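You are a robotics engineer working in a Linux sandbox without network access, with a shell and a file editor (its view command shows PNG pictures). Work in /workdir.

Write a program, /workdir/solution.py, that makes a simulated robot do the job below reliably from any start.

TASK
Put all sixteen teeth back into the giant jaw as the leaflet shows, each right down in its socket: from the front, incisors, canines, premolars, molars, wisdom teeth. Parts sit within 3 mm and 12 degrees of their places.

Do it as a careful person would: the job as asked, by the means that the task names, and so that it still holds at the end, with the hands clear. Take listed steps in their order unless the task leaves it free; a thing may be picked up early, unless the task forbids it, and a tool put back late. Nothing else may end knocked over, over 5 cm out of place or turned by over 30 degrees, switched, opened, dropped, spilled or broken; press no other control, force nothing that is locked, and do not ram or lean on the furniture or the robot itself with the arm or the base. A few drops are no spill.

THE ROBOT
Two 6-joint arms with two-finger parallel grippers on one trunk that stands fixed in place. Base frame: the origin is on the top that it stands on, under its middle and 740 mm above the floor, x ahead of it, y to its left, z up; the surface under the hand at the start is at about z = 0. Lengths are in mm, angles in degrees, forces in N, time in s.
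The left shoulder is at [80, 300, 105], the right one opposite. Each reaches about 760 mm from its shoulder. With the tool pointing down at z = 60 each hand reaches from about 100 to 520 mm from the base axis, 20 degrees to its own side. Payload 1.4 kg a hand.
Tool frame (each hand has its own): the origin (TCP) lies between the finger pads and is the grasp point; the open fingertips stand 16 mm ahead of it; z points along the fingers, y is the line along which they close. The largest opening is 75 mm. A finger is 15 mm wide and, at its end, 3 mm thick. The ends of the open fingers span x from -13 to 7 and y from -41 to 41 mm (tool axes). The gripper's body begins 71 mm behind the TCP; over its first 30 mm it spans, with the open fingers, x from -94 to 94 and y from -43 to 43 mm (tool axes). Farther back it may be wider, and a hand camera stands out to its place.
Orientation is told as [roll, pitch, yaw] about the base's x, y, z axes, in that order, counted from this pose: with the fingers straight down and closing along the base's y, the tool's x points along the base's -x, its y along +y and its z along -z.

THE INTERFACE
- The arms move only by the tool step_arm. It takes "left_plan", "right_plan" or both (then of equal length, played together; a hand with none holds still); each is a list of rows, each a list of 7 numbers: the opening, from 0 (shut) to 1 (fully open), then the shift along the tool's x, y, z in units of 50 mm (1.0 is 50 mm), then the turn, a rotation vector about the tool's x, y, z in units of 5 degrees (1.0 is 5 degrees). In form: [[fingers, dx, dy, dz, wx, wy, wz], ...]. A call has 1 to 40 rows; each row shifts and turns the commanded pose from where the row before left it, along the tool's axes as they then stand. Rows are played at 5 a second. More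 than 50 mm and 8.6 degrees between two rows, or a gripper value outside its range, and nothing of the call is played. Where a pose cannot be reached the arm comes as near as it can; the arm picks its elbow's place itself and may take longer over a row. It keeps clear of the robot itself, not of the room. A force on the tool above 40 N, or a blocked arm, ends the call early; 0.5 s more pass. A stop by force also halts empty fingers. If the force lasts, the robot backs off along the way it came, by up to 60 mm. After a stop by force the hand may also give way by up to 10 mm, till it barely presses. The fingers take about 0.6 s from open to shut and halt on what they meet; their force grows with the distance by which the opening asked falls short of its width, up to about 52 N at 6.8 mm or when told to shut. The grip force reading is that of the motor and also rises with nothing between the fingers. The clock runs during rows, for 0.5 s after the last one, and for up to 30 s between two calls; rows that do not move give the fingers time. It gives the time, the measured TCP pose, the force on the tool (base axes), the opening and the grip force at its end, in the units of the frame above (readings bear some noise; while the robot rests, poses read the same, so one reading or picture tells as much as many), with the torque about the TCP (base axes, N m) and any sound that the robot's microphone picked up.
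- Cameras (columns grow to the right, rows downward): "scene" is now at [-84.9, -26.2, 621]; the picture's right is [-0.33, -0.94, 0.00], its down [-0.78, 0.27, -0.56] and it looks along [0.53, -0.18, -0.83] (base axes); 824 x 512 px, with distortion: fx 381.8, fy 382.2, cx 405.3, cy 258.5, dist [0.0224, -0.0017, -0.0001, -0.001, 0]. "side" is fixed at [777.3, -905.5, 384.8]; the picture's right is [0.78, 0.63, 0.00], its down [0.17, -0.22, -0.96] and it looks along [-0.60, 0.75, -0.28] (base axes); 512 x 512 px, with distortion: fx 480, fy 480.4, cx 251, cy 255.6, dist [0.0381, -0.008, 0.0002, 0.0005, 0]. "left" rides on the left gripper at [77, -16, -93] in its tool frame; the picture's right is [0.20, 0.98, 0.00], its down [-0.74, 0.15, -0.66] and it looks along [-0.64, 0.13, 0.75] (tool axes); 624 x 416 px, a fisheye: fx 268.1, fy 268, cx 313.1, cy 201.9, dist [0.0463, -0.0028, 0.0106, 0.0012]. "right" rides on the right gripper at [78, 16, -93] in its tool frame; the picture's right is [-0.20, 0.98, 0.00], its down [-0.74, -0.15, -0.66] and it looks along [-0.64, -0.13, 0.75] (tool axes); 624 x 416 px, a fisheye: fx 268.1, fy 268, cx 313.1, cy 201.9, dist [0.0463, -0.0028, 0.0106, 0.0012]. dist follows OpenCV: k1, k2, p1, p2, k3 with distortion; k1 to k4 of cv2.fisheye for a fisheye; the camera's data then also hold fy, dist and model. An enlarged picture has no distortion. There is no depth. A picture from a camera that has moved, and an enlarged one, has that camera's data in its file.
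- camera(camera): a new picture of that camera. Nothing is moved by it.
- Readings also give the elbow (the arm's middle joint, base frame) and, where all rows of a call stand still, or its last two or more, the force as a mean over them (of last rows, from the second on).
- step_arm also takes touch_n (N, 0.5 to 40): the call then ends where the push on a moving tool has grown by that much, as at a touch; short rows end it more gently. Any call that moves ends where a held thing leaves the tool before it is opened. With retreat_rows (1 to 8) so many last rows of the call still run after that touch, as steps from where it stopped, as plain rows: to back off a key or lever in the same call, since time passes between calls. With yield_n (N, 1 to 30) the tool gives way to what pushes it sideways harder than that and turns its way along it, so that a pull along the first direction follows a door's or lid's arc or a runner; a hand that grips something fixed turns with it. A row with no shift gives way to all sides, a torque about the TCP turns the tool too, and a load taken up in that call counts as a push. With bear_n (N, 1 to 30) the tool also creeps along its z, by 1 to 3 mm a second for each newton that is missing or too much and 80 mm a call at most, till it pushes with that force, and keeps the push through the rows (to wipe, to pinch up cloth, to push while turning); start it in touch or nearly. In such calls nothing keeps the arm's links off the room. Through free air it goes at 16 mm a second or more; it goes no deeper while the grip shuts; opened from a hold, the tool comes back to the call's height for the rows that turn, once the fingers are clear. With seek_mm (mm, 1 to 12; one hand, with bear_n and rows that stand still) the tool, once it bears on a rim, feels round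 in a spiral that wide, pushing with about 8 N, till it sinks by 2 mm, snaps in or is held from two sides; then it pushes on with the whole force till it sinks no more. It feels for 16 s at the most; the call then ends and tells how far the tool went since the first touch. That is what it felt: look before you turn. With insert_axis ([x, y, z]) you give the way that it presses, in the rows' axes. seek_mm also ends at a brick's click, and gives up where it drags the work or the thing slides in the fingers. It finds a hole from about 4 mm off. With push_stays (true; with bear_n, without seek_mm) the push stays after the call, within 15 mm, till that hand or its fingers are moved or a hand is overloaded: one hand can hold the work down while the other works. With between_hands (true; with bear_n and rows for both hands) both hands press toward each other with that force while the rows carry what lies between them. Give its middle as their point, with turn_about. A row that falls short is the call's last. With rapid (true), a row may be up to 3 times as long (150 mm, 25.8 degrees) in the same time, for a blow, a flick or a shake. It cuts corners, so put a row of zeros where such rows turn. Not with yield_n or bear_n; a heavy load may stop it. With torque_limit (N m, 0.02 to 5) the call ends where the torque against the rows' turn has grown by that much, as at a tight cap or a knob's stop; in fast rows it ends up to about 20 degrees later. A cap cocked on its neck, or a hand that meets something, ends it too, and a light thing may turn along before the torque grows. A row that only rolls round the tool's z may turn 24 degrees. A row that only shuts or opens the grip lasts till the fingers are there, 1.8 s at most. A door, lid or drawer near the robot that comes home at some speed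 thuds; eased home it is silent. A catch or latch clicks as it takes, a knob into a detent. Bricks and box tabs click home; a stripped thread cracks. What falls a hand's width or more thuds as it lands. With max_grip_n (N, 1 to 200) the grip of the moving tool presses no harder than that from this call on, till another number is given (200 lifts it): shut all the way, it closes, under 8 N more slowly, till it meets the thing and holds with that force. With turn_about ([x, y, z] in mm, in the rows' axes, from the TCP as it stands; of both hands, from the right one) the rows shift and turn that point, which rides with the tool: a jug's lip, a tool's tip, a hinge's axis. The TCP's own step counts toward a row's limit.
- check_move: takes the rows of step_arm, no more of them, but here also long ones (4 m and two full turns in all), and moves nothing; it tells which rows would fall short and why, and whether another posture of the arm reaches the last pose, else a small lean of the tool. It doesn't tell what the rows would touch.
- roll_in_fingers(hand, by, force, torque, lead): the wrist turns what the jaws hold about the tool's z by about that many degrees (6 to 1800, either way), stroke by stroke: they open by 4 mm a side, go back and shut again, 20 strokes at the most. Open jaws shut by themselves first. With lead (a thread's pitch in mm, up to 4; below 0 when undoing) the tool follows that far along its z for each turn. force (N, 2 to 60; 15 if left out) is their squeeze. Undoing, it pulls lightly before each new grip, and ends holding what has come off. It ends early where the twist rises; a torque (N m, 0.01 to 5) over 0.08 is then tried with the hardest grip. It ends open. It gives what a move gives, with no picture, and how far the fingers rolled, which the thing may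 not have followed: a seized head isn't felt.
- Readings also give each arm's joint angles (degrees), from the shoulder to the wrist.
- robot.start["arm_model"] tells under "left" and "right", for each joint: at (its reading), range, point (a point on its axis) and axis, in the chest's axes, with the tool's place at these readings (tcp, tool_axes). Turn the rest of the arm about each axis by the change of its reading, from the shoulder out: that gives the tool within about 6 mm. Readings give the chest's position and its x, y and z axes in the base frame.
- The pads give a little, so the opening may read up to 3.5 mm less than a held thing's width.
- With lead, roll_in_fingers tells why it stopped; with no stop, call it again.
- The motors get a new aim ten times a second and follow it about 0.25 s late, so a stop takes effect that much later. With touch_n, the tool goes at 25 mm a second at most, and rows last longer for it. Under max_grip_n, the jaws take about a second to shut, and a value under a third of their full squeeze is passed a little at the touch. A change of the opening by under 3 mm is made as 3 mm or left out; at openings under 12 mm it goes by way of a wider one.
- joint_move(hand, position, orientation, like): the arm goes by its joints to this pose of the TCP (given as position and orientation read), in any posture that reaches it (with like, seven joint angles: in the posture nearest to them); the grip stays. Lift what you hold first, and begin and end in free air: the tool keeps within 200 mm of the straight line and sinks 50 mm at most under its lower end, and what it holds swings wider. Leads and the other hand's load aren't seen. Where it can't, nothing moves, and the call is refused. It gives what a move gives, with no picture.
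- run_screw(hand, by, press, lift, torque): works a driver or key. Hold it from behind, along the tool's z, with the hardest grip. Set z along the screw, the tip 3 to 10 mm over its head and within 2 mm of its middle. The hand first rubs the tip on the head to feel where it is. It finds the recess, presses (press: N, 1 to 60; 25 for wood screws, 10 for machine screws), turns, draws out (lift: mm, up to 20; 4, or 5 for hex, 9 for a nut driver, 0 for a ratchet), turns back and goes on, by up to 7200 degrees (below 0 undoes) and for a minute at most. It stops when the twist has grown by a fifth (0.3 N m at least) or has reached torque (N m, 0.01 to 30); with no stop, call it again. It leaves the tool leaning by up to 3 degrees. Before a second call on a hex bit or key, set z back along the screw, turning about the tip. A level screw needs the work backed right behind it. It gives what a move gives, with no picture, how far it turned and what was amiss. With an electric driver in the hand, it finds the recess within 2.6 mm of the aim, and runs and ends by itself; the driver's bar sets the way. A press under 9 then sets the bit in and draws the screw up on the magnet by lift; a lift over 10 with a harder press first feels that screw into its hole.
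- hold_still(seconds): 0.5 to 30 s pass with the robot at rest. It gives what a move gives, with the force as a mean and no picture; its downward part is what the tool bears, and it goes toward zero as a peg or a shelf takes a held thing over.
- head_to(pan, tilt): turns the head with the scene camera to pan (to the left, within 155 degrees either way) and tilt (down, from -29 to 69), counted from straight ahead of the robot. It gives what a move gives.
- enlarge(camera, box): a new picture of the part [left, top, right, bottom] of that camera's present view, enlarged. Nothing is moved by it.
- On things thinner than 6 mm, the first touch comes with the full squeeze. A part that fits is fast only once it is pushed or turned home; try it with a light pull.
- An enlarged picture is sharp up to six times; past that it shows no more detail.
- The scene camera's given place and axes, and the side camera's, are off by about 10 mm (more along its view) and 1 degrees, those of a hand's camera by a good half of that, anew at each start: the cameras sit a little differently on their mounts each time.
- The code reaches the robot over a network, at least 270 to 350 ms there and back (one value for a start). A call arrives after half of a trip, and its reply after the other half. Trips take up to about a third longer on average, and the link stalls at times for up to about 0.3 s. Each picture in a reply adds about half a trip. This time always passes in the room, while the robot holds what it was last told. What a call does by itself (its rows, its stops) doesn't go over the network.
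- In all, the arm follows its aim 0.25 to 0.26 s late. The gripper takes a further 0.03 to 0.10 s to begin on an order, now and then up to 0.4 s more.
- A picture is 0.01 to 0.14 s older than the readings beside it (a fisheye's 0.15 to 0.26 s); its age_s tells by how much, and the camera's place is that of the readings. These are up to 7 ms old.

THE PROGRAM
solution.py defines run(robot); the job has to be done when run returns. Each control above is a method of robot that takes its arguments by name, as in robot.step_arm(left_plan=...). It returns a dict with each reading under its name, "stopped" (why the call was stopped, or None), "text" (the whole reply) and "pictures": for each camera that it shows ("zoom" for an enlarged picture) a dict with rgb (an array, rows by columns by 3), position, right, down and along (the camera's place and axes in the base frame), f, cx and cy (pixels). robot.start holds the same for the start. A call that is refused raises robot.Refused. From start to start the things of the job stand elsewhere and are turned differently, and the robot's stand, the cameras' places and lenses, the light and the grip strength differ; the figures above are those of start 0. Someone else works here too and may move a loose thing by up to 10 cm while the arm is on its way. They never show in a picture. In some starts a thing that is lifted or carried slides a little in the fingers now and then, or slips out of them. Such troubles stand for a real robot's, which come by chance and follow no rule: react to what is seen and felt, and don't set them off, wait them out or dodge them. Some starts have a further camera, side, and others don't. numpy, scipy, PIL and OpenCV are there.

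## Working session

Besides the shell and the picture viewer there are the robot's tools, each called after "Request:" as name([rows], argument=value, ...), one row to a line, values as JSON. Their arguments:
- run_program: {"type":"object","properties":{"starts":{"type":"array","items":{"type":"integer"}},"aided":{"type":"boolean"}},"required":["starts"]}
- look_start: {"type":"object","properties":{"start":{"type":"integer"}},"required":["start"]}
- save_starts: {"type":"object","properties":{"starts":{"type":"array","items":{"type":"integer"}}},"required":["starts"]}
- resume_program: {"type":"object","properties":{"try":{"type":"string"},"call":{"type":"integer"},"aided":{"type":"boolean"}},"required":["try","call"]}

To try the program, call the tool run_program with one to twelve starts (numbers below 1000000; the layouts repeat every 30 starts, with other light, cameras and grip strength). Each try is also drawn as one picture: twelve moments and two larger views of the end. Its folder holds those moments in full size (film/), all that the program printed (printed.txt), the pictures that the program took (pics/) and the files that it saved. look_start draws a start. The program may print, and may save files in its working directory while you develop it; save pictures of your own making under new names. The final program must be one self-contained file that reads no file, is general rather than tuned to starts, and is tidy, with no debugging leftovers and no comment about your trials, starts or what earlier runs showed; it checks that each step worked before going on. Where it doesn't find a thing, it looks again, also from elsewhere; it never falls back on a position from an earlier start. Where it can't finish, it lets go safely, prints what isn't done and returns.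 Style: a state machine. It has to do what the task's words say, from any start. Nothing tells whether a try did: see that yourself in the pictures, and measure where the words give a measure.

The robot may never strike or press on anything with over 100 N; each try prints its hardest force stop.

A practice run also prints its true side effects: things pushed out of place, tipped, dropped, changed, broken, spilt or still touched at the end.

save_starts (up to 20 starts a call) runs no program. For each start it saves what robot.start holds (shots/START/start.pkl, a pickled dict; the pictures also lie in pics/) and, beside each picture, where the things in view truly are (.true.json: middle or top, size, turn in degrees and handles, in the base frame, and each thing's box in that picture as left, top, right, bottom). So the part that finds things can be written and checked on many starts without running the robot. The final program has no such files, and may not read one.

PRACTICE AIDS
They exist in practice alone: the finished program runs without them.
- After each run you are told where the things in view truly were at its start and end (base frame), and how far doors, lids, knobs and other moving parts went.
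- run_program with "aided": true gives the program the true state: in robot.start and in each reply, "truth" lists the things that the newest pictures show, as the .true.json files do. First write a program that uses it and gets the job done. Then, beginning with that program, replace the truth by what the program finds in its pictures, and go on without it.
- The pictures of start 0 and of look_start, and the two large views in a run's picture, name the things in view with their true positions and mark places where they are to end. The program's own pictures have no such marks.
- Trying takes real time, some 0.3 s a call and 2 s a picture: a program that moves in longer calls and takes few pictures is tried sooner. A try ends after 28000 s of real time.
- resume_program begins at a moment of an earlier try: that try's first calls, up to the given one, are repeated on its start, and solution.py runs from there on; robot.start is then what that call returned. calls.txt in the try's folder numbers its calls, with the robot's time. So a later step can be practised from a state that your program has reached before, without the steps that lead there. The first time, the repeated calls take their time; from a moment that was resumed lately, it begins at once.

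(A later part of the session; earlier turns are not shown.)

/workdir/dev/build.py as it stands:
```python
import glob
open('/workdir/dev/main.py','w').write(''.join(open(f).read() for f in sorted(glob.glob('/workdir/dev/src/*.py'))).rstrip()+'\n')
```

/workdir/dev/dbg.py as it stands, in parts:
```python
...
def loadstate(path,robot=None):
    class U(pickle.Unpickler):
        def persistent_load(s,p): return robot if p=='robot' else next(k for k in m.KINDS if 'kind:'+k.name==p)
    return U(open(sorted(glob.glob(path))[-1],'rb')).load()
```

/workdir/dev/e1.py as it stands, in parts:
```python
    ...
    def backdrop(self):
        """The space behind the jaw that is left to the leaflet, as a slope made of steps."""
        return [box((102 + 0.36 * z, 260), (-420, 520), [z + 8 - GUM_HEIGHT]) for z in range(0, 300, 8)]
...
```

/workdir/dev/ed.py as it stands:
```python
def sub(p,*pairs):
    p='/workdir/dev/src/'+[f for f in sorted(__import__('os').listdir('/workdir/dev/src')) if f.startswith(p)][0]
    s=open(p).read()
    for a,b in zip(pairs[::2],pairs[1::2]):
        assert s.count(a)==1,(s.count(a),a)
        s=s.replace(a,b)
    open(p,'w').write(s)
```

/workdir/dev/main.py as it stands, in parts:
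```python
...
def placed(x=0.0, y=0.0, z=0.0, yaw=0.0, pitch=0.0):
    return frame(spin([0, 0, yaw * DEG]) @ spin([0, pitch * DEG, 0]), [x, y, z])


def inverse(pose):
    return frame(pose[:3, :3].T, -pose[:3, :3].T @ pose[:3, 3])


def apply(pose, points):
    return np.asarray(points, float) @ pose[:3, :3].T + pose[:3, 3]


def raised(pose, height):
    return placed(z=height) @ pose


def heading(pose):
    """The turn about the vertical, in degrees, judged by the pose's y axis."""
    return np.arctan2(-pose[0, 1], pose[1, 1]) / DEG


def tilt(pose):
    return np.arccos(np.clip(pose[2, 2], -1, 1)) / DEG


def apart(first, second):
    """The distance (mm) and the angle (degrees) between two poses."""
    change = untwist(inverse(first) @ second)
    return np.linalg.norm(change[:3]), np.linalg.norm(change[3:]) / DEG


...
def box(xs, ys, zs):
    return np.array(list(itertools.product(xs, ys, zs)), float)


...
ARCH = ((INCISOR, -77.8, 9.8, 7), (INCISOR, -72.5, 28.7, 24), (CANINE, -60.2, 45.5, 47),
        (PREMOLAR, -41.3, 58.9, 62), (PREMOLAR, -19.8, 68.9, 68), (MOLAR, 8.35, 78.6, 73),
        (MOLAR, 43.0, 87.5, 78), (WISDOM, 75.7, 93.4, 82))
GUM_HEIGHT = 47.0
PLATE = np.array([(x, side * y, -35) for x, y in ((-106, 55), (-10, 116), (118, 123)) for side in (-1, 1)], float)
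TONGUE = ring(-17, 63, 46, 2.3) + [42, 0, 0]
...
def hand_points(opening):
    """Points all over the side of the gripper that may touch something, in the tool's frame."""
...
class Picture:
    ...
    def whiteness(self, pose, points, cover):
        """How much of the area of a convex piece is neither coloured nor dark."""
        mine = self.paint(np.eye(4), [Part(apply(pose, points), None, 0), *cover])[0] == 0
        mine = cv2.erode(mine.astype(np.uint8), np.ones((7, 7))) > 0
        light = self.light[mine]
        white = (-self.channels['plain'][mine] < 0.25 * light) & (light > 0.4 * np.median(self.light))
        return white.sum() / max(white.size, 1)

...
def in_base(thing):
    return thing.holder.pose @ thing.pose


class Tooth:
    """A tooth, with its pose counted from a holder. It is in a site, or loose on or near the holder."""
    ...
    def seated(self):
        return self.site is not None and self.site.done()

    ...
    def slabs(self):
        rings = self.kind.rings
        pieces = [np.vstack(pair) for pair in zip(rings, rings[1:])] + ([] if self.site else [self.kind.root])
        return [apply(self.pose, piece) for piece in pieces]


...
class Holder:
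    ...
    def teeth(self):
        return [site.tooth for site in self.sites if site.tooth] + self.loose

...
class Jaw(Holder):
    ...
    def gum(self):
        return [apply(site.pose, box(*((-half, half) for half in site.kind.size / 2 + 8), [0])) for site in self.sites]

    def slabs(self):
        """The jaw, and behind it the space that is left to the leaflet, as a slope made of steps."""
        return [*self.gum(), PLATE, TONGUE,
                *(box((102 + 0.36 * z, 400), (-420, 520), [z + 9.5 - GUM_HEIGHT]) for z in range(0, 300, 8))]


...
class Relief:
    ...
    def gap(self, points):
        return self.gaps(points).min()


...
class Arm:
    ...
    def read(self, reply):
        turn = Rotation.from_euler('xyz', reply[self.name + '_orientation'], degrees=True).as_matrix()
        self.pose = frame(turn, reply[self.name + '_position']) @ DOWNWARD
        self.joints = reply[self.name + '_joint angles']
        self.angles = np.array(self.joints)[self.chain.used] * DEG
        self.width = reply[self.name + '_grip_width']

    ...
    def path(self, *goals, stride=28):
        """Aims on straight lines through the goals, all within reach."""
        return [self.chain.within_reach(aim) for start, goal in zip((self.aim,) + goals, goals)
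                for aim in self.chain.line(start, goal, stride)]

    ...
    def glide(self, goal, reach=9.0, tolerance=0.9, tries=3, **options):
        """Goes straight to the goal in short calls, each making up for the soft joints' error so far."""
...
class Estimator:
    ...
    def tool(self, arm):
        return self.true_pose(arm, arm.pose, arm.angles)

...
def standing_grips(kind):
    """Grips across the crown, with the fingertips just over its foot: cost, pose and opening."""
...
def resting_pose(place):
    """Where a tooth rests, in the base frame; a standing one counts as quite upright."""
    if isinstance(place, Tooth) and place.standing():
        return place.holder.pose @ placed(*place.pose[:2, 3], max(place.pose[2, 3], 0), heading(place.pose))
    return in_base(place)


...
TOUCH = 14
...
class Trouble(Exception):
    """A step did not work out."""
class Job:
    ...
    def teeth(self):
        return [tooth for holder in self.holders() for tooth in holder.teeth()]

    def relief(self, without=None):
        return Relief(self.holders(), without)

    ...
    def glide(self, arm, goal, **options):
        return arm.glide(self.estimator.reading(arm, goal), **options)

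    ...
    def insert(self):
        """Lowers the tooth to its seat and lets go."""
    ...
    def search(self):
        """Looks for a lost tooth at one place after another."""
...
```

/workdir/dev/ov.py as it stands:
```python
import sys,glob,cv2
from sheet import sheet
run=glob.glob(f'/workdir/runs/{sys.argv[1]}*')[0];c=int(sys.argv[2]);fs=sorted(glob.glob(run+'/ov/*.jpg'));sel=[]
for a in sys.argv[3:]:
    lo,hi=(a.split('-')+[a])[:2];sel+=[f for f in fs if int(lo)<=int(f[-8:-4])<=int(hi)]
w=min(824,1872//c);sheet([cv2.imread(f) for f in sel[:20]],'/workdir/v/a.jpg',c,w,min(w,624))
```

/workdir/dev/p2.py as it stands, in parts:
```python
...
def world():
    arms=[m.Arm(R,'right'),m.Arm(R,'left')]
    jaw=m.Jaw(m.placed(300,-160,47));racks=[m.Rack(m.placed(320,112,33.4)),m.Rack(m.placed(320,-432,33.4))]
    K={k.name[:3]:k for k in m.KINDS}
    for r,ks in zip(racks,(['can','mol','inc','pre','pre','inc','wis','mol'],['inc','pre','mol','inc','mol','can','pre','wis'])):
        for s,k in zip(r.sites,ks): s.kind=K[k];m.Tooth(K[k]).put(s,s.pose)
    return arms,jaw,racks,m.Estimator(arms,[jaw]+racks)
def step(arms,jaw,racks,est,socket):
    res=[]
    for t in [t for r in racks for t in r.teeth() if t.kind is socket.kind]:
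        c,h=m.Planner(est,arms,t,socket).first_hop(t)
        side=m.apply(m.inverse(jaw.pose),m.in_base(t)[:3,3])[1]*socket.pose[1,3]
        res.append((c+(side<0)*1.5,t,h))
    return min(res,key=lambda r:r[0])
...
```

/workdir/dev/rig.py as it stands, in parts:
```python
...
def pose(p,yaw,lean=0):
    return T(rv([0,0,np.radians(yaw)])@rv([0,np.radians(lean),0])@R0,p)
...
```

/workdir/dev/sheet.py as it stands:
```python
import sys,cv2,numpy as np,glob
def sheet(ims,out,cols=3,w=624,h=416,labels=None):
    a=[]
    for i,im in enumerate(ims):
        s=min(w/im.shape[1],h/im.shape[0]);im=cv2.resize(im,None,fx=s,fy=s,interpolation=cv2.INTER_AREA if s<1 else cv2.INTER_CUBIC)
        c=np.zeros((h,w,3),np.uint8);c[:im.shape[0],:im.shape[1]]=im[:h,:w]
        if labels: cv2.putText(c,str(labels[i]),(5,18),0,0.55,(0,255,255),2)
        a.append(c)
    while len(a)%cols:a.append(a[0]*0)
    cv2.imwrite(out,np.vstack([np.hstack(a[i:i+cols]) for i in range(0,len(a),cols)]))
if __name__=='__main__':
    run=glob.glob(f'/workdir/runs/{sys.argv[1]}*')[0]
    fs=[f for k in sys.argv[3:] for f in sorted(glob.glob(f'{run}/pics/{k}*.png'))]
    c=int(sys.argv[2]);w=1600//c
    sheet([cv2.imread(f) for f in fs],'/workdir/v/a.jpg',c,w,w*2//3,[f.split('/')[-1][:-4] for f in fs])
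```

```bash
cd /workdir/dev; cat > /tmp/t.py <<'EOF'
import sys; sys.path.insert(0,'/workdir/dev')
from dbg import *
for run in ('023_start8','023_start9'):
    job=loadstate(sorted(glob.glob(f'/workdir/runs/{run}/state/*_inspect.pkl'))[0])
    t=[t for t in job.teeth() if not t.seated()][0];rel=job.relief(t)
    print(run,m.in_base(t)[:3,3].round(),'jaw',job.jaw.pose[:3,3].round(),round(m.heading(job.jaw.pose),1))
    print('with leaflet space',[round(float(rel.gap(m.apply(m.resting_pose(t)@g,m.hand_points(o)))),1) for c,g,o in m.standing_grips(t.kind)])
    old=m.Jaw.slabs;m.Jaw.slabs=lambda s:[*s.gum(),m.PLATE,m.TONGUE];rel=job.relief(t);m.Jaw.slabs=old
    print('without           ',[round(float(rel.gap(m.apply(m.resting_pose(t)@g,m.hand_points(o)))),1) for c,g,o in m.standing_grips(t.kind)])
EOF
python /tmp/t.py
```

```text
023_start8 [363. 200.  34.] jaw [ 314. -132.   47.] 6.8
with leaflet space [-7.2, -8.7, -6.1, -6.1, -10.8, -13.4, -6.8, -2.6, -14.6, -21.7, -2.2, -3.0]
without            [3.4, 3.4, 3.5, 3.5, 3.4, 3.3, 3.4, 3.4, 3.5, 3.5, 3.4, 3.3]
023_start9 [ 355. -512.   32.] jaw [ 298. -180.   47.] -6.2
with leaflet space [-18.0, -17.0, -29.4, -37.5, -17.1, -16.4, -20.1, -20.3, -20.1, -20.0, -26.7, -29.3]
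without            [3.4, 3.4, 3.5, 3.5, 3.4, 3.3, 3.4, 3.4, 3.5, 3.5, 3.4, 3.3]
```

```bash
cd /workdir/dev; cat > /tmp/e4.py <<'EOF'
import sys; sys.path.insert(0,'/workdir/dev')
from ed import sub
sub('d', '''                      for kind, x, y, turn in ARCH for side in (-1, 1)]

''', '''                      for kind, x, y, turn in ARCH for side in (-1, 1)]
        self.backdrop = pose @ placed(x=BACKDROP, z=-GUM_HEIGHT)

    def make_room(self, rack):
        """Shifts the leaflet's space back until it is behind this rack too."""
        corners = apply(inverse(self.backdrop) @ rack.pose, rack.slabs()[0])
        self.backdrop = self.backdrop @ placed(x=max(corners[:, 0].max() + 12, 0))

''',
'''        """The jaw, and behind it the space that is left to the leaflet, as a slope made of steps."""
        return [*self.gum(), PLATE, TONGUE,
                *(box((102 + 0.36 * z, 400), (-420, 520), [z + 9.5 - GUM_HEIGHT]) for z in range(0, 300, 8))]
''', '''        """The jaw, and behind where it first stood the space that is left to the leaflet, as a slope made of steps."""
        steps = (box((0.36 * z, 300), (-420, 520), [z + 9.5]) for z in range(0, 300, 8))
        return [*self.gum(), PLATE, TONGUE, *(apply(inverse(self.surveyed) @ self.backdrop, step) for step in steps)]
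''')
sub('b', '''GUM_HEIGHT = 47.0
''', '''GUM_HEIGHT = 47.0
BACKDROP = 102.0
''')
sub('h', '''            raise Trouble('the jaw or the racks were not found')
''', '''            raise Trouble('the jaw or the racks were not found')
        for rack in self.racks:
            self.jaw.make_room(rack)
''',
'''            if self.glide(arm, raised(goal, height), touch_n=TOUCH, tries=0 if height else 3, reach=9 if height else 12):
                self.glide(arm, raised(goal, height), touch_n=TOUCH, tries=1)
        if apart''', '''            self.glide(arm, raised(goal, height), touch_n=TOUCH, tries=0 if height else 3, reach=9 if height else 12)
        if apart(self.estimator.tool(arm), goal)[0] > 2:
            self.glide(arm, goal, touch_n=TOUCH, tries=1)
        if apart''')
EOF
python /tmp/e4.py; python build.py; cat p2.py | head -40
```

```text
from dbg import *
import time,sys
class R: start=pickle.load(open('/workdir/shots/0/start.pkl','rb'))
def world():
    arms=[m.Arm(R,'right'),m.Arm(R,'left')]
    jaw=m.Jaw(m.placed(300,-160,47));racks=[m.Rack(m.placed(320,112,33.4)),m.Rack(m.placed(320,-432,33.4))]
    K={k.name[:3]:k for k in m.KINDS}
    for r,ks in zip(racks,(['can','mol','inc','pre','pre','inc','wis','mol'],['inc','pre','mol','inc','mol','can','pre','wis'])):
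        for s,k in zip(r.sites,ks): s.kind=K[k];m.Tooth(K[k]).put(s,s.pose)
    return arms,jaw,racks,m.Estimator(arms,[jaw]+racks)
def step(arms,jaw,racks,est,socket):
    res=[]
    for t in [t for r in racks for t in r.teeth() if t.kind is socket.kind]:
        c,h=m.Planner(est,arms,t,socket).first_hop(t)
        side=m.apply(m.inverse(jaw.pose),m.in_base(t)[:3,3])[1]*socket.pose[1,3]
        res.append((c+(side<0)*1.5,t,h))
    return min(res,key=lambda r:r[0])
if __name__=='__main__':
  rng=np.random.default_rng(1)
  for trial in range(int(sys.argv[1])):
    W=arms,jaw,racks,est=world();out=[];t0=time.time()
    if trial:
        for a in arms: est.state[est.slots[a][:6]]=rng.normal(0,1.5*m.DEG,6)
        for h in [jaw]+racks: h.pose=h.pose@m.twist(np.r_[0,0,0,rng.normal(0,.7*m.DEG,2),0])
    for socket in jaw.sites:
        while not socket.tooth:
            c,t,h=step(*W,socket)
            if not h: out.append('FAIL');m.Tooth(socket.kind).put(socket,socket.pose);break
            out.append(f"{'*' if h.site is not socket else ''}{h.arm.name[0]}{180-m.tilt(h.grip):.0f}:{c:.1f}")
            t.put(h.site,h.site.pose)
    print(' '.join(out),round(time.time()-t0))
```

```bash
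cd /workdir/dev; cat > /tmp/t.py <<'EOF'
import sys; sys.path.insert(0,'/workdir/dev')
from p2 import *
rng=np.random.default_rng(3)
for shift,yaw in ((0,0),(-5,0),(-10,0),(-15,0),(0,1),(0,-1),(0,2),(0,-2)):
    W=arms,jaw,racks,est=world();out=[];t0=time.time()
    for r in racks: jaw.make_room(r)
    jaw.backdrop=jaw.backdrop@m.placed(x=shift,yaw=yaw)
    for socket in jaw.sites:
        while not socket.tooth:
            c,t,h=step(*W,socket)
            if not h: out.append('FAIL');m.Tooth(socket.kind).put(socket,socket.pose);break
            out.append(f"{'*' if h.site is not socket else ''}{h.arm.name[0]}{180-m.tilt(h.grip):.0f}:{c:.1f}")
            t.put(h.site,h.site.pose)
    print(shift,yaw,' '.join(out[6:]),round(time.time()-t0),flush=True)
EOF
python /tmp/t.py
```

```text
0 0 r10:1.0 r10:1.0 r10:1.0 *l10:2.1 r10:1.0 r10:1.0 r10:1.0 r10:1.0 *l10:2.1 r10:1.0 r15:1.1 r25:1.9 7
-5 0 r10:1.0 r10:1.0 r10:1.0 *l10:2.1 r10:1.0 r10:1.0 r10:1.0 r10:1.0 *l10:2.1 r10:1.0 r20:1.4 r25:1.9 7
-10 0 r10:1.0 r10:1.0 r10:1.0 *l10:2.1 r10:1.0 r10:1.0 r10:1.0 r10:1.0 *l10:2.1 r10:1.0 r20:1.4 r25:1.9 7
-15 0 r10:1.0 r10:1.0 r10:1.0 *l10:2.1 r10:1.0 r10:1.0 r10:1.0 r10:1.0 *l10:2.1 r10:1.0 r25:1.9 r25:1.9 7
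0 1 r10:1.0 r10:1.0 r10:1.0 *l10:2.1 r10:1.0 r10:1.0 r10:1.0 r10:1.0 *l10:2.1 r10:1.0 r15:1.1 r25:1.9 7
0 -1 r10:1.0 r10:1.0 r10:1.0 *l10:2.1 r10:1.0 r10:1.0 r10:1.0 r10:1.0 *l10:2.1 r10:1.0 r20:1.4 r25:1.9 8
0 2 r10:1.0 r10:1.0 r10:1.0 *l10:2.1 r10:1.0 r10:1.0 r10:1.0 r10:1.0 *l10:2.1 r10:1.0 r15:1.1 r25:1.9 8
0 -2 r10:1.0 r10:1.0 r10:1.0 *l10:2.1 r10:1.0 r10:1.0 r10:1.0 r10:1.0 *l10:2.1 r10:1.0 r20:1.4 r25:1.9 8
```

```bash
cd /workdir/dev; cat > x_mix.py <<'EOF'
import sys,os; sys.path.insert(0,'/workdir/dev')
import x_push,x_drop
def run(robot):
    seed=int(os.getcwd().split('start')[-1])
    (x_push if seed in (12,13) else x_drop).run(robot)
EOF
cp x_mix.py ../solution.py; python -m pyflakes main.py 2>&1 | head
```

```text
python3.13: No module named pyflakes
```

Request:
run_program(starts=[12,13,14,15,16,17], aided=true)

```text
start 12: the program ran to its end; ended at 1083 s after 623 calls; force stops 0; side effects: none; picture: runs/024_start12/film.png
truly, at the start (base frame, mm): premolar tooth middle [287.0, 196.0, 32.0], turned -90.0 degrees; incisor tooth middle [287.0, 140.0, 34.0], turned -90.0 degrees; molar tooth middle [287.0, 84.0, 31.0], turned -90.0 degrees; canine tooth middle [287.0, 28.0, 37.0], turned -90.0 degrees; molar tooth middle [353.0, 196.0, 31.0], turned -90.0 degrees; wisdom tooth middle [353.0, 140.0, 30.0], turned -90.0 degrees; incisor tooth middle [353.0, 84.0, 34.0], turned -90.0 degrees; premolar tooth middle [353.0, 28.0, 32.0], turned -90.0 degrees; incisor tooth middle [287.0, -348.0, 34.0], turned -90.0 degrees; molar tooth middle [287.0, -404.0, 31.0], turned -90.0 degrees; premolar tooth middle [287.0, -460.0, 32.0], turned -90.0 degrees; incisor tooth middle [287.0, -516.0, 34.0], turned -90.0 degrees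; wisdom tooth middle [353.0, -348.0, 30.0], turned -90.0 degrees; premolar tooth middle [353.0, -404.0, 32.0], turned -90.0 degrees; canine tooth middle [353.0, -460.0, 37.0], turned -90.0 degrees; molar tooth middle [353.0, -516.0, 31.0], turned -90.0 degrees
truly, at the end (base frame, mm): premolar tooth middle [271.0, -69.0, 46.0], turned -153.0 degrees; incisor tooth middle [221.0, -133.0, 48.0], turned -89.0 degrees; molar tooth middle [299.0, -56.0, 45.0], turned -156.0 degrees; canine tooth middle [234.0, -96.0, 51.0], turned -129.0 degrees; molar tooth middle [332.0, -42.0, 45.0], turned -162.0 degrees; wisdom tooth middle [363.0, -34.0, 44.0], turned -166.0 degrees; incisor tooth middle [224.0, -114.0, 48.0], turned -108.0 degrees; premolar tooth middle [251.0, -81.0, 46.0], turned -146.0 degrees; incisor tooth middle [223.0, -153.0, 48.0], turned -78.0 degrees; molar tooth middle [315.0, -212.0, 45.0], turned -9.0 degrees; premolar tooth middle [265.0, -197.0, 46.0], turned -21.0 degrees; incisor tooth middle [230.0, -171.0, 48.0], turned -60.0 degrees; wisdom tooth middle [384.0, -219.0, 44.0], turned -1.0 degrees; premolar tooth middle [287.0, -205.0, 46.0], turned -13.0 degrees; canine tooth middle [244.0, -186.0, 51.0], turned -36.0 degrees; molar tooth middle [351.0, -217.0, 45.0], turned -3.0 degrees
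[102] PUSHED 2 75
[116] Trouble: the place for the incisor was not recognised
[273] BELIEF 6 rack
[276] Trouble: the place of the premolar was not recognised
[623] All sixteen teeth sit in the jaw.
5 notes; real 1515s

start 13: the program ran to its end; ended at 1220 s after 662 calls; force stops 0; side effects: none; picture: runs/024_start13/film.png
truly, at the start (base frame, mm): premolar tooth middle [287.0, 196.0, 32.0], turned -90.0 degrees; incisor tooth middle [287.0, 140.0, 34.0], turned -90.0 degrees; molar tooth middle [287.0, 84.0, 31.0], turned -90.0 degrees; canine tooth middle [287.0, 28.0, 37.0], turned -90.0 degrees; molar tooth middle [353.0, 196.0, 31.0], turned -90.0 degrees; wisdom tooth middle [353.0, 140.0, 30.0], turned -90.0 degrees; incisor tooth middle [353.0, 84.0, 34.0], turned -90.0 degrees; premolar tooth middle [353.0, 28.0, 32.0], turned -90.0 degrees; incisor tooth middle [287.0, -348.0, 34.0], turned -90.0 degrees; molar tooth middle [287.0, -404.0, 31.0], turned -90.0 degrees; premolar tooth middle [287.0, -460.0, 32.0], turned -90.0 degrees; incisor tooth middle [287.0, -516.0, 34.0], turned -90.0 degrees; wisdom tooth middle [353.0, -348.0, 30.0], turned -90.0 degrees; premolar tooth middle [353.0, -404.0, 32.0], turned -90.0 degrees; canine tooth middle [353.0, -460.0, 37.0], turned -90.0 degrees; molar tooth middle [353.0, -516.0, 31.0], turned -90.0 degrees
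truly, at the end (base frame, mm): premolar tooth middle [285.0, -114.0, 46.0], turned -164.0 degrees; incisor tooth middle [221.0, -167.0, 48.0], turned -105.0 degrees; molar tooth middle [314.0, -108.0, 45.0], turned -171.0 degrees; canine tooth middle [243.0, -133.0, 51.0], turned -145.0 degrees; molar tooth middle [350.0, -103.0, 45.0], turned -174.0 degrees; wisdom tooth middle [383.0, -101.0, 44.0], turned -177.0 degrees; incisor tooth middle [229.0, -149.0, 48.0], turned -119.0 degrees; premolar tooth middle [263.0, -122.0, 46.0], turned -159.0 degrees; incisor tooth middle [219.0, -186.0, 48.0], turned -89.0 degrees; molar tooth middle [297.0, -264.0, 45.0], turned -23.0 degrees; premolar tooth middle [249.0, -238.0, 46.0], turned -35.0 degrees; incisor tooth middle [222.0, -205.0, 48.0], turned -73.0 degrees; wisdom tooth middle [362.0, -286.0, 44.0], turned -14.0 degrees; premolar tooth middle [270.0, -251.0, 46.0], turned -29.0 degrees; canine tooth middle [232.0, -223.0, 51.0], turned -50.0 degrees; molar tooth middle [330.0, -276.0, 45.0], turned -18.0 degrees
[58] BELIEF 1 rack
[124] Trouble: the place of the incisor was not recognised
[283] PUSHED 7 75
[297] Trouble: the place for the premolar was not recognised
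[662] All sixteen teeth sit in the jaw.
5 notes; real 1760s

start 14: the program ran to its end; ended at 1789 s after 945 calls; force stops 0; side effects: none; picture: runs/024_start14/film.png
truly, at the start (base frame, mm): premolar tooth middle [287.0, 196.0, 32.0], turned -90.0 degrees; incisor tooth middle [287.0, 140.0, 34.0], turned -90.0 degrees; molar tooth middle [287.0, 84.0, 31.0], turned -90.0 degrees; canine tooth middle [287.0, 28.0, 37.0], turned -90.0 degrees; molar tooth middle [353.0, 196.0, 31.0], turned -90.0 degrees; wisdom tooth middle [353.0, 140.0, 30.0], turned -90.0 degrees; incisor tooth middle [353.0, 84.0, 34.0], turned -90.0 degrees; premolar tooth middle [353.0, 28.0, 32.0], turned -90.0 degrees; incisor tooth middle [287.0, -348.0, 34.0], turned -90.0 degrees; molar tooth middle [287.0, -404.0, 31.0], turned -90.0 degrees; premolar tooth middle [287.0, -460.0, 32.0], turned -90.0 degrees; incisor tooth middle [287.0, -516.0, 34.0], turned -90.0 degrees; wisdom tooth middle [353.0, -348.0, 30.0], turned -90.0 degrees; premolar tooth middle [353.0, -404.0, 32.0], turned -90.0 degrees; canine tooth middle [353.0, -460.0, 37.0], turned -90.0 degrees; molar tooth middle [353.0, -516.0, 31.0], turned -90.0 degrees
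truly, at the end (base frame, mm): premolar tooth middle [280.0, -91.0, 46.0], turned -158.0 degrees; incisor tooth middle [227.0, -132.0, 48.0], turned -115.0 degrees; molar tooth middle [309.0, -82.0, 45.0], turned -162.0 degrees; canine tooth middle [240.0, -115.0, 51.0], turned -137.0 degrees; molar tooth middle [343.0, -73.0, 45.0], turned -167.0 degrees; wisdom tooth middle [375.0, -66.0, 44.0], turned -171.0 degrees; incisor tooth middle [223.0, -151.0, 48.0], turned -97.0 degrees; premolar tooth middle [259.0, -102.0, 46.0], turned -152.0 degrees; incisor tooth middle [222.0, -170.0, 48.0], turned -83.0 degrees; molar tooth middle [309.0, -239.0, 45.0], turned -16.0 degrees; premolar tooth middle [259.0, -219.0, 46.0], turned 152.0 degrees; incisor tooth middle [228.0, -189.0, 48.0], turned -66.0 degrees; wisdom tooth middle [376.0, -254.0, 44.0], turned 173.0 degrees; premolar tooth middle [280.0, -229.0, 46.0], turned -22.0 degrees; canine tooth middle [240.0, -206.0, 51.0], turned -44.0 degrees; molar tooth middle [343.0, -247.0, 45.0], turned -11.0 degrees
[104] Trouble: dropped
[365] Trouble: dropped
[562] Trouble: dropped
[613] Trouble: the right arm was stopped on its way: stopped in row 5 (right hand): the held thi
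[843] Trouble: dropped
6 notes; real 2368s

start 15: the program ran to its end; ended at 1740 s after 900 calls; force stops 0; side effects: none; picture: runs/024_start15/film.png
truly, at the start (base frame, mm): premolar tooth middle [287.0, 196.0, 32.0], turned -90.0 degrees; incisor tooth middle [287.0, 140.0, 34.0], turned -90.0 degrees; molar tooth middle [287.0, 84.0, 31.0], turned -90.0 degrees; canine tooth middle [287.0, 28.0, 37.0], turned -90.0 degrees; molar tooth middle [353.0, 196.0, 31.0], turned -90.0 degrees; wisdom tooth middle [353.0, 140.0, 30.0], turned -90.0 degrees; incisor tooth middle [353.0, 84.0, 34.0], turned -90.0 degrees; premolar tooth middle [353.0, 28.0, 32.0], turned -90.0 degrees; incisor tooth middle [287.0, -348.0, 34.0], turned -90.0 degrees; molar tooth middle [287.0, -404.0, 31.0], turned -90.0 degrees; premolar tooth middle [287.0, -460.0, 32.0], turned -90.0 degrees; incisor tooth middle [287.0, -516.0, 34.0], turned -90.0 degrees; wisdom tooth middle [353.0, -348.0, 30.0], turned -90.0 degrees; premolar tooth middle [353.0, -404.0, 32.0], turned -90.0 degrees; canine tooth middle [353.0, -460.0, 37.0], turned -90.0 degrees; molar tooth middle [353.0, -516.0, 31.0], turned -90.0 degrees
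truly, at the end (base frame, mm): premolar tooth middle [281.0, -91.0, 46.0], turned 22.0 degrees; incisor tooth middle [228.0, -132.0, 48.0], turned 64.0 degrees; molar tooth middle [308.0, -82.0, 45.0], turned -163.0 degrees; canine tooth middle [240.0, -115.0, 51.0], turned -134.0 degrees; molar tooth middle [343.0, -72.0, 45.0], turned -168.0 degrees; wisdom tooth middle [376.0, -67.0, 44.0], turned -172.0 degrees; incisor tooth middle [223.0, -150.0, 48.0], turned -97.0 degrees; premolar tooth middle [259.0, -102.0, 46.0], turned -152.0 degrees; incisor tooth middle [223.0, -169.0, 48.0], turned -83.0 degrees; molar tooth middle [308.0, -239.0, 45.0], turned -16.0 degrees; premolar tooth middle [259.0, -219.0, 46.0], turned -28.0 degrees; incisor tooth middle [227.0, -189.0, 48.0], turned -66.0 degrees; wisdom tooth middle [376.0, -254.0, 44.0], turned -7.0 degrees; premolar tooth middle [280.0, -229.0, 46.0], turned -22.0 degrees; canine tooth middle [239.0, -206.0, 51.0], turned -43.0 degrees; molar tooth middle [343.0, -248.0, 45.0], turned -12.0 degrees
[77] Trouble: dropped
[84] Trouble: the incisor was not in its place
[130] Trouble: the incisor was not in its place
[345] Trouble: dropped
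[586] Trouble: dropped
7 notes; real 2243s

start 16: the program ran to its end; ended at 1528 s after 821 calls; force stops 0; side effects: none; picture: runs/024_start16/film.png
truly, at the start (base frame, mm): premolar tooth middle [287.0, 196.0, 32.0], turned -90.0 degrees; incisor tooth middle [287.0, 140.0, 34.0], turned -90.0 degrees; molar tooth middle [287.0, 84.0, 31.0], turned -90.0 degrees; canine tooth middle [287.0, 28.0, 37.0], turned -90.0 degrees; molar tooth middle [353.0, 196.0, 31.0], turned -90.0 degrees; wisdom tooth middle [353.0, 140.0, 30.0], turned -90.0 degrees; incisor tooth middle [353.0, 84.0, 34.0], turned -90.0 degrees; premolar tooth middle [353.0, 28.0, 32.0], turned -90.0 degrees; incisor tooth middle [287.0, -348.0, 34.0], turned -90.0 degrees; molar tooth middle [287.0, -404.0, 31.0], turned -90.0 degrees; premolar tooth middle [287.0, -460.0, 32.0], turned -90.0 degrees; incisor tooth middle [287.0, -516.0, 34.0], turned -90.0 degrees; wisdom tooth middle [353.0, -348.0, 30.0], turned -90.0 degrees; premolar tooth middle [353.0, -404.0, 32.0], turned -90.0 degrees; canine tooth middle [353.0, -460.0, 37.0], turned -90.0 degrees; molar tooth middle [353.0, -516.0, 31.0], turned -90.0 degrees
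truly, at the end (base frame, mm): premolar tooth middle [281.0, -91.0, 46.0], turned -158.0 degrees; incisor tooth middle [222.0, -150.0, 48.0], turned -98.0 degrees; molar tooth middle [308.0, -82.0, 45.0], turned -162.0 degrees; canine tooth middle [239.0, -114.0, 51.0], turned -137.0 degrees; molar tooth middle [342.0, -73.0, 45.0], turned -167.0 degrees; wisdom tooth middle [375.0, -67.0, 44.0], turned -168.0 degrees; incisor tooth middle [228.0, -131.0, 48.0], turned -115.0 degrees; premolar tooth middle [259.0, -101.0, 46.0], turned -152.0 degrees; incisor tooth middle [223.0, -169.0, 48.0], turned -84.0 degrees; molar tooth middle [309.0, -239.0, 45.0], turned -16.0 degrees; premolar tooth middle [259.0, -219.0, 46.0], turned -28.0 degrees; incisor tooth middle [227.0, -189.0, 48.0], turned -66.0 degrees; wisdom tooth middle [376.0, -254.0, 44.0], turned -7.0 degrees; premolar tooth middle [281.0, -229.0, 46.0], turned 158.0 degrees; canine tooth middle [240.0, -205.0, 51.0], turned -42.0 degrees; molar tooth middle [343.0, -248.0, 45.0], turned 169.0 degrees
[47] Trouble: dropped
[303] Trouble: dropped
[504] Trouble: dropped
[656] Trouble: dropped
[821] All sixteen teeth sit in the jaw.
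5 notes; real 2025s

start 17: the program ran to its end; ended at 1785 s after 908 calls; force stops 0; side effects: none; picture: runs/024_start17/film.png
truly, at the start (base frame, mm): premolar tooth middle [287.0, 196.0, 32.0], turned -90.0 degrees; incisor tooth middle [287.0, 140.0, 34.0], turned -90.0 degrees; molar tooth middle [287.0, 84.0, 31.0], turned -90.0 degrees; canine tooth middle [287.0, 28.0, 37.0], turned -90.0 degrees; molar tooth middle [353.0, 196.0, 31.0], turned -90.0 degrees; wisdom tooth middle [353.0, 140.0, 30.0], turned -90.0 degrees; incisor tooth middle [353.0, 84.0, 34.0], turned -90.0 degrees; premolar tooth middle [353.0, 28.0, 32.0], turned -90.0 degrees; incisor tooth middle [287.0, -348.0, 34.0], turned -90.0 degrees; molar tooth middle [287.0, -404.0, 31.0], turned -90.0 degrees; premolar tooth middle [287.0, -460.0, 32.0], turned -90.0 degrees; incisor tooth middle [287.0, -516.0, 34.0], turned -90.0 degrees; wisdom tooth middle [353.0, -348.0, 30.0], turned -90.0 degrees; premolar tooth middle [353.0, -404.0, 32.0], turned -90.0 degrees; canine tooth middle [353.0, -460.0, 37.0], turned -90.0 degrees; molar tooth middle [353.0, -516.0, 31.0], turned -90.0 degrees
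truly, at the end (base frame, mm): premolar tooth middle [259.0, -101.0, 46.0], turned -152.0 degrees; incisor tooth middle [222.0, -150.0, 48.0], turned -96.0 degrees; molar tooth middle [308.0, -81.0, 45.0], turned -163.0 degrees; canine tooth middle [239.0, -115.0, 51.0], turned -140.0 degrees; molar tooth middle [342.0, -72.0, 45.0], turned -167.0 degrees; wisdom tooth middle [375.0, -67.0, 44.0], turned -171.0 degrees; incisor tooth middle [227.0, -132.0, 48.0], turned 66.0 degrees; premolar tooth middle [280.0, -229.0, 46.0], turned -23.0 degrees; incisor tooth middle [223.0, -170.0, 48.0], turned -83.0 degrees; molar tooth middle [308.0, -238.0, 45.0], turned -16.0 degrees; premolar tooth middle [258.0, -218.0, 46.0], turned -28.0 degrees; incisor tooth middle [228.0, -189.0, 48.0], turned -67.0 degrees; wisdom tooth middle [376.0, -253.0, 44.0], turned -8.0 degrees; premolar tooth middle [280.0, -92.0, 46.0], turned -158.0 degrees; canine tooth middle [239.0, -206.0, 51.0], turned -44.0 degrees; molar tooth middle [342.0, -248.0, 45.0], turned -11.0 degrees
[130] Trouble: dropped
[377] Trouble: dropped
[384] Trouble: the premolar was not in its place
[401] Trouble: the premolar was not in its place
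[417] Trouble: the premolar was not in its place
9 notes; real 2315s
```

```bash
cd /workdir/runs; grep -E "PRINT" 024_start1[457]/log.txt | cut -c1-130; echo; grep -E "^\[ (37[6-9]|38[0-9]|39[0-9]|40[0-1]) " 024_start17/log.txt | grep -vE " play | glide |JUMP" | cut -c1-190 | head -40
```

```text
024_start14/log.txt:[ 104  206.3] PRINT Trouble: dropped
024_start14/log.txt:[ 365  720.4] PRINT Trouble: dropped
024_start14/log.txt:[ 562 1071.7] PRINT Trouble: dropped
024_start14/log.txt:[ 613 1178.3] PRINT Trouble: the right arm was stopped on its way: stopped in row 5 (right hand): the held thi
024_start14/log.txt:[ 843 1608.6] PRINT Trouble: dropped
024_start14/log.txt:[ 945 1787.4] PRINT All sixteen teeth sit in the jaw.
024_start15/log.txt:[  77  159.1] PRINT Trouble: dropped
024_start15/log.txt:[  84  185.8] PRINT Trouble: the incisor was not in its place
024_start15/log.txt:[ 130  293.0] PRINT Trouble: the incisor was not in its place
024_start15/log.txt:[ 345  701.6] PRINT Trouble: dropped
024_start15/log.txt:[ 586 1163.4] PRINT Trouble: dropped
024_start15/log.txt:[ 759 1490.8] PRINT Trouble: dropped
024_start15/log.txt:[ 900 1737.9] PRINT All sixteen teeth sit in the jaw.
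024_start17/log.txt:[ 130  254.9] PRINT Trouble: dropped
024_start17/log.txt:[ 377  706.1] PRINT Trouble: dropped
024_start17/log.txt:[ 384  733.8] PRINT Trouble: the premolar was not in its place
024_start17/log.txt:[ 401  782.3] PRINT Trouble: the premolar was not in its place
024_start17/log.txt:[ 417  822.7] PRINT Trouble: the premolar was not in its place
024_start17/log.txt:[ 435  876.4] PRINT Trouble: the premolar was not in its place
024_start17/log.txt:[ 644 1267.7] PRINT Trouble: dropped
024_start17/log.txt:[ 869 1699.3] PRINT Trouble: dropped
024_start17/log.txt:[ 908 1783.7] PRINT All sixteen teeth sit in the jaw.

[ 377  706.1] DROPPED premolar 0.16 [338.   7. 114.]
[ 377  706.1] PRINT Trouble: dropped
[ 379  710.9] recover -> choose 0.0s 
[ 379  710.9] choose -> search 0.0s 
[ 382  723.9]    locate: sup 0.99 n 321 d [ 0.01 -0.44 -0.53 -0.1  -0.08 -0.09] sd [1.6 1.4 1.8 0.4 0.4 0.4] -> [0.1 0.1 0.3 0.2 0.2 0.1] 0.2s
[ 382  723.9]    fit_loose [329. -19.   8.] 999 q 0.40 2.3s
[ 382  723.9]   look_for premolar [339.   6. 116.] 0 True [325.9 -21.6   9.2] tilt 140 loose TRUE premo [324.0, -14.0, 21.0] yaw 60.0 tilt 144 foot -6.0
[ 382  723.9] search -> choose 2.7s 
[ 382  723.9] choose -> approach 3.7s =========== premolar [326. -22.   8.] -> Bed [190.  70.  11.] slant 126 left turn -23 lean 156
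[ 384  733.8]    locate: sup 0.99 n 348 d [-0.06  1.21 -0.15 -0.1   0.12  0.01] sd [1.4 1.2 1.5 0.4 0.4 0.3] -> [0.3 0.1 0.4 0.3 0.2 0.1] 0.2s
[ 384  733.8]    see_resting: sup 0.48 n 70 d [-4.87 -4.12 -1.34 -0.78  3.89  5.23] sd [ 2.5  2.5  2.5  4.   4.  10. ] -> [0.2 0.5 1.9 1.  0.8 2.2] 0.1s
[ 384  733.8]    whiteness 0.58
[ 384  733.8] PRINT Trouble: the premolar was not in its place
[ 386  739.2] recover -> resurvey 0.0s 
[ 390  747.7]    fit_holder: sup 0.94 n 483 d [-6.67  2.25  9.54  0.46 -0.78  0.05] sd [8.  8.  8.  1.2 1.2 4. ] -> [0.2 0.1 0.3 0.1 0.1 0. ] 0.2s
[ 393  750.8]    fit_holder: sup 0.94 n 646 d [-7.97 -2.63 11.16  0.42 -0.68  0.02] sd [8.  8.  8.  1.2 1.2 4. ] -> [0.3 0.1 0.5 0.1 0.2 0.1] 0.2s
[ 396  753.6]    fit_holder: sup 0.95 n 694 d [-5.32  5.38  7.42  0.42 -0.77  0.01] sd [8.  8.  8.  1.2 1.2 4. ] -> [0.5 0.5 0.7 0.1 0.1 0.1] 0.3s
[ 396  753.6] resurvey -> choose 1.7s 
[ 396  753.6] choose -> search 0.0s 
[ 398  761.3]    locate: sup 0.84 n 377 d [-0.22  0.13 -0.6  -0.07  0.11  0.04] sd [1.4 1.2 1.3 0.3 0.3 0.3] -> [0.1 0.2 0.2 0.1 0.1 0.1] 0.2s
[ 398  761.3]    fit_loose [332.  -4.   8.] 1766 q 0.72 2.5s
[ 398  761.3]   look_for premolar [326. -22.   8.] 0 True [322.  -16.9  20.9] tilt 145 loose TRUE premo [324.0, -14.0, 21.0] yaw 60.0 tilt 144 foot -6.0
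[ 398  761.3] search -> choose 2.8s 
[ 398  761.3] choose -> approach 4.9s =========== premolar [322. -17.  20.] -> Bed [190.  70.  11.] slant 134 left turn 151 lean 164
[ 401  782.3]    locate: sup 0.99 n 338 d [-0.45 -0.47 -0.6  -0.27 -0.   -0.16] sd [1.5 1.2 1.5 0.4 0.4 0.4] -> [0.1 0.1 0.4 0.2 0.2 0.1] 0.2s
[ 401  782.3]    see_resting: sup 0.47 n 73 d [-1.42 -0.08  0.19  0.13  0.81  5.3 ] sd [ 2.5  2.5  2.5  4.   4.  10. ] -> [0.3 0.5 1.9 1.1 0.8 2.2] 0.1s
[ 401  782.3]    whiteness 0.48
[ 401  782.3] PRINT Trouble: the premolar was not in its place
```

```bash
cd /workdir/dev; grep -E "^\[ (41[0-9]|43[0-9]|44[0-9]|45[0-9]) " ../runs/024_start17/log.txt | grep -E "see_rest|white|look_for|choose -> app|grasp" | cut -c1-170 | head -20; ls ../runs/024_start17/ov | grep -E "^0(38|39|40|41|43)" | tr '\n' ' '; python ov.py 024_start17 3 398_loose 401 417 435 2>&1 | tail -2
```

```text
[ 415  809.8]   look_for premolar [322. -17.  20.] 0 True [321.9 -16.7  20.8] tilt 144 loose TRUE premo [324.0, -14.0, 21.0] yaw 60.0 tilt 144 foot -6.0
[ 415  809.8] choose -> approach 6.8s =========== premolar [322. -17.  20.] -> Bed [190.   0.  11.] slant 100 right turn -22 lean 130
[ 417  822.7]    see_resting: sup 0.68 n 98 d [ 1.32 -0.92  0.67  0.26 -1.48  1.79] sd [ 2.5  2.5  2.5  4.   4.  10. ] -> [1.  0.3 0.2 0.7 1.6 3.7] 0.1s
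[ 417  822.7]    whiteness 0.57
[ 432  851.9]   look_for premolar [322. -17.  20.] 0 True [321.9 -16.7  21.3] tilt 145 loose TRUE premo [324.0, -14.0, 21.0] yaw 60.0 tilt 144 foot -6.0
[ 432  851.9] choose -> approach 7.6s =========== premolar [322. -17.  20.] -> Bed [190.  70.  11.] slant 115 left turn -17 lean 145
[ 435  876.4]    see_resting: sup 0.66 n 67 d [ 1.57  0.07  0.88 -0.58 -0.79 -4.05] sd [ 2.5  2.5  2.5  4.   4.  10. ] -> [0.2 0.4 1.7 0.8 0.8 2.3] 0.1s
[ 435  876.4]    whiteness 0.68
[ 449  904.6]   look_for premolar [322. -17.  20.] 0 True [322.  -16.8  20.8] tilt 144 loose TRUE premo [324.0, -14.0, 21.0] yaw 60.0 tilt 144 foot -6.0
[ 449  904.6] choose -> approach 8.2s RAKE right [-120.   -0.   -0.]
[ 451  919.7]    see_resting: sup 0.78 n 110 d [-0.66  0.29  0.31  0.4   1.44  2.32] sd [ 2.5  2.5  2.5  4.   4.  10. ] -> [0.5 0.5 0.5 0.8 0.8 2.4] 0.1s
[ 455  925.6]    see_resting: sup 0.72 n 109 d [-0.19  0.03  0.19  0.73 -0.57  1.24] sd [ 2.5  2.5  2.5  4.   4.  10. ] -> [0.5 0.5 0.4 0.9 0.9 2.3] 0.1s
[ 455  925.6]    whiteness 0.87
0382.jpg 0382_loose.jpg 0384.jpg 0390.jpg 0393.jpg 0396.jpg 0398.jpg 0398_loose.jpg 0401.jpg 0407.jpg 0410.jpg 0413.jpg 0415.jpg 0415_loose.jpg 0417.jpg 0430.jpg 0432.jpg 0432_loose.jpg 0435.jpg                                                         ~~~^^^^
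ValueError: invalid literal for int() with base 10: '398_loose'
```

```bash
cd /workdir/dev; python ov.py 024_start17 2 398 401 417 435 2>&1 | tail -1
```

```text
ValueError: invalid literal for int() with base 10: 'oose'
```

View /workdir/v/a.jpg

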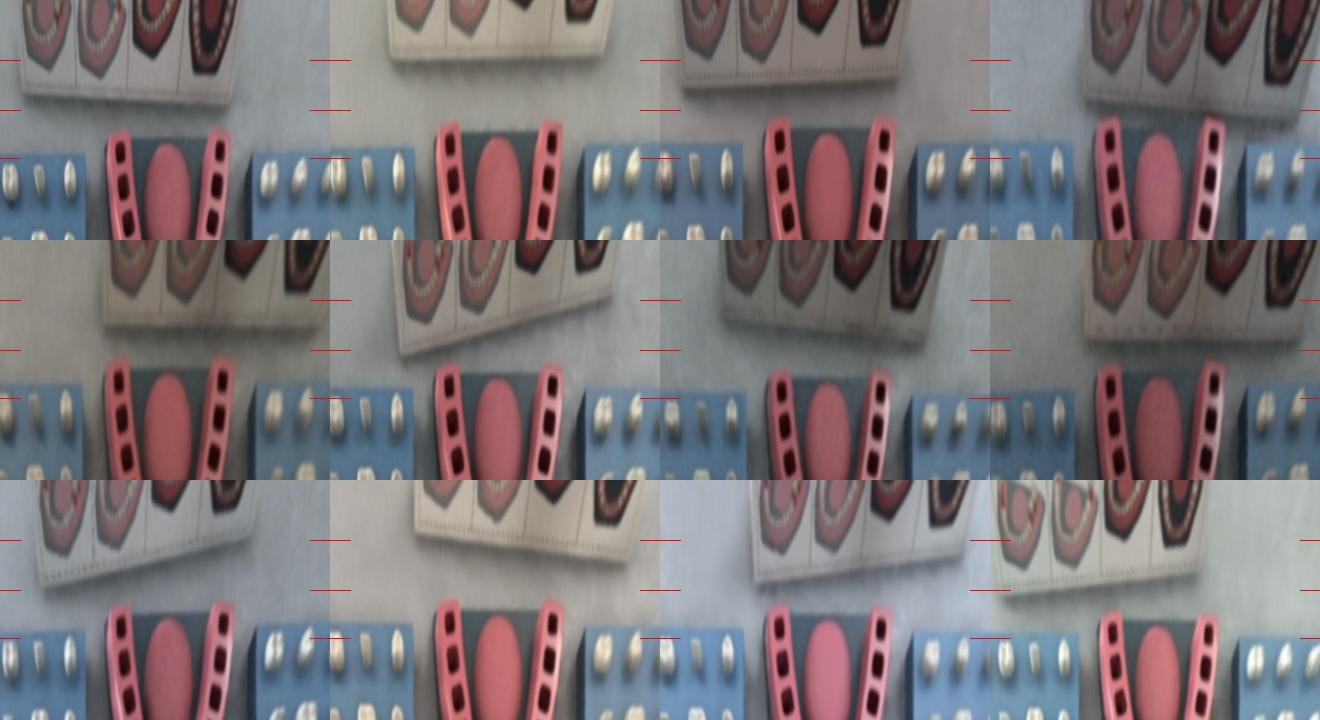

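```bash
cd /workdir/runs/024_start17/ov; python -c "
import cv2,numpy as np
I=[cv2.resize(cv2.imread(f),(480,480)) for f in ('0398_loose.jpg','0401.jpg','0417.jpg')]
cv2.imwrite('/workdir/v/b.jpg',np.hstack(I))"
```

```text
(no output)
```

View /workdir/v/b.jpg

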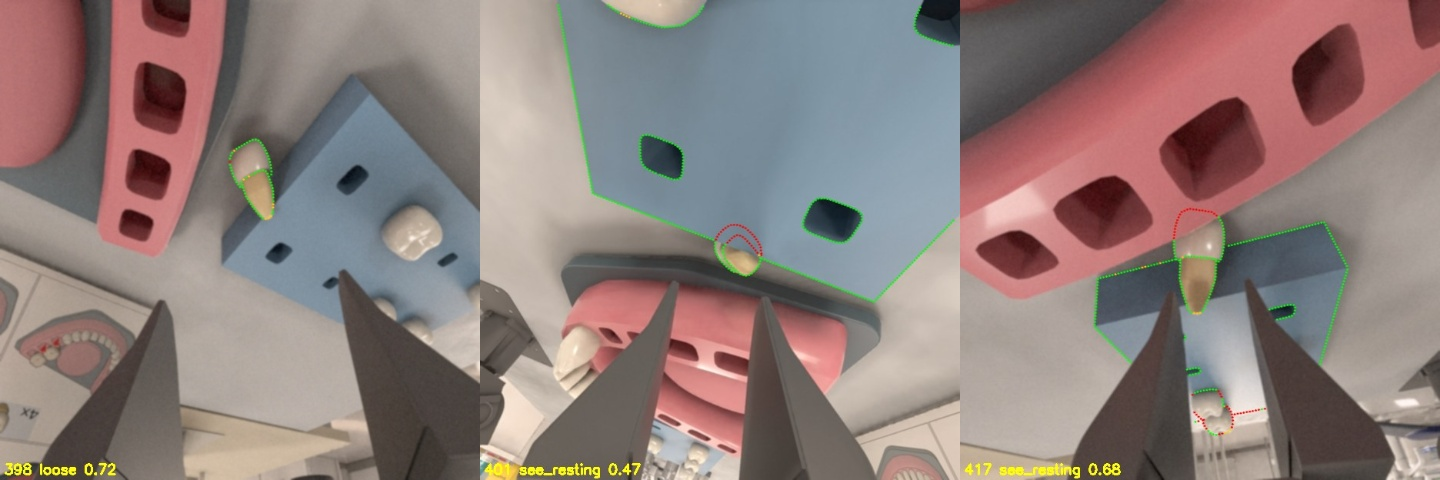

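```bash
cd /workdir/dev; cat > /tmp/e5.py <<'EOF'
import sys; sys.path.insert(0,'/workdir/dev')
from ed import sub
sub('h', '''        if found.support < 0.75 and picture.whiteness(''', '''        if tooth.site and found.support < 0.75 and picture.whiteness(''')
EOF
python /tmp/e5.py; python build.py; cat > /tmp/lint.py <<'EOF'
import ast,re,collections
src=open('/workdir/dev/main.py').read();T=ast.parse(src)
use=collections.Counter()
for n in ast.walk(T):
    if isinstance(n,ast.Name) and isinstance(n.ctx,ast.Load):use[n.id]+=1
    if isinstance(n,ast.Attribute) and isinstance(n.ctx,ast.Load):use[n.attr]+=1
    if isinstance(n,ast.keyword):use['kw:'+str(n.arg)]+=1
for n in ast.walk(T):
    if isinstance(n,(ast.FunctionDef,ast.ClassDef)) and not use[n.name] and not n.name.startswith('__'):print('unused def',n.name)
    if isinstance(n,ast.Name) and isinstance(n.ctx,ast.Store) and not use[n.id] and n.id!='_':print('unused name',n.id,n.lineno)
    if isinstance(n,ast.Attribute) and isinstance(n.ctx,ast.Store) and not use[n.attr]:print('unused attr',n.attr,n.lineno)
    if isinstance(n,ast.FunctionDef):
        loads={x.id for x in ast.walk(n) if isinstance(x,ast.Name) and isinstance(x.ctx,ast.Load)}
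        for a in n.args.args:
            if a.arg not in loads and a.arg!='self':print('unused arg',n.name,a.arg)
        for x in ast.walk(n):
            if isinstance(x,ast.Name) and isinstance(x.ctx,ast.Store) and x.id not in loads and x.id!='_':print('unused local',n.name,x.id)
print('long lines',[(i+1,len(l)) for i,l in enumerate(src.split('\n')) if len(l)>130])
print([l.strip() for l in src.split('\n') if re.search(r'open\(|pickle|truth|trial|debug|TODO|imwrite|print\(',l)])
print(len(src.split('\n')),'lines')
EOF
python /tmp/lint.py; grep -nE "^\s*#" main.py | cut -c1-140
```

```text
unused arg seats kind
long lines [(1003, 132), (1066, 133), (1115, 133)]
["print('Trouble:', trouble)", "print('Trouble:', trouble)", "print(f'The {tooth.kind.name} was not found.')", "print('Not done: ' + ', '.join(missing) if missing else 'All sixteen teeth sit in the jaw.')"]
1770 lines
15:# ---------------------------------------------------------------------------------------- geometry
100:# ------------------------------------------------------------------------------------------ shapes
102:# A convex piece of a thing: its corner points, how its edge shows in a picture (None: it only
103:# hides what lies behind it) and how far, in mm, it may be from where the model has it.
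160:# One half of the arch from the front: kind, place and turn of each socket. The jaw's origin is in
161:# the middle of the arch at the height of the gum, with x towards the throat.
170:# A rack's origin is in the middle of its top, with y along its long side.
175:# Sections of a finger in the tool's frame: z, the span in x, and the span in y from the pad outwards.
225:# ------------------------------------------------------------------------------------------ vision
234:# For each look, the channels that are higher inside the outline than outside, each with how much an
235:# edge the other way round counts. The first one serves for the coarse search.
446:# ------------------------------------------------------------------------------------------ things
648:# -------------------------------------------------------------------------------------------- arms
923:# ------------------------------------------------------------------------------------------ survey
926:# How far a held tooth may have slid (mm), turned between the pads and against them, and by what it
927:# may have rolled about its own axis (degrees).
1073:# ---------------------------------------------------------------------------------------- planning
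1082:# One carry: the arm, the tool's pose in the tooth's frame, the fingers' opening round the tooth,
1083:# the site or bed that the tooth goes to, and its pose there. A hop with no site is a stroke that
1084:# only pushes the tooth; seat is then the tool's shift.
1232:# ----------------------------------------------------------------------------------------- the job
1298:    # Moving
1386:    # Seeing and feeling
1519:    # States
```

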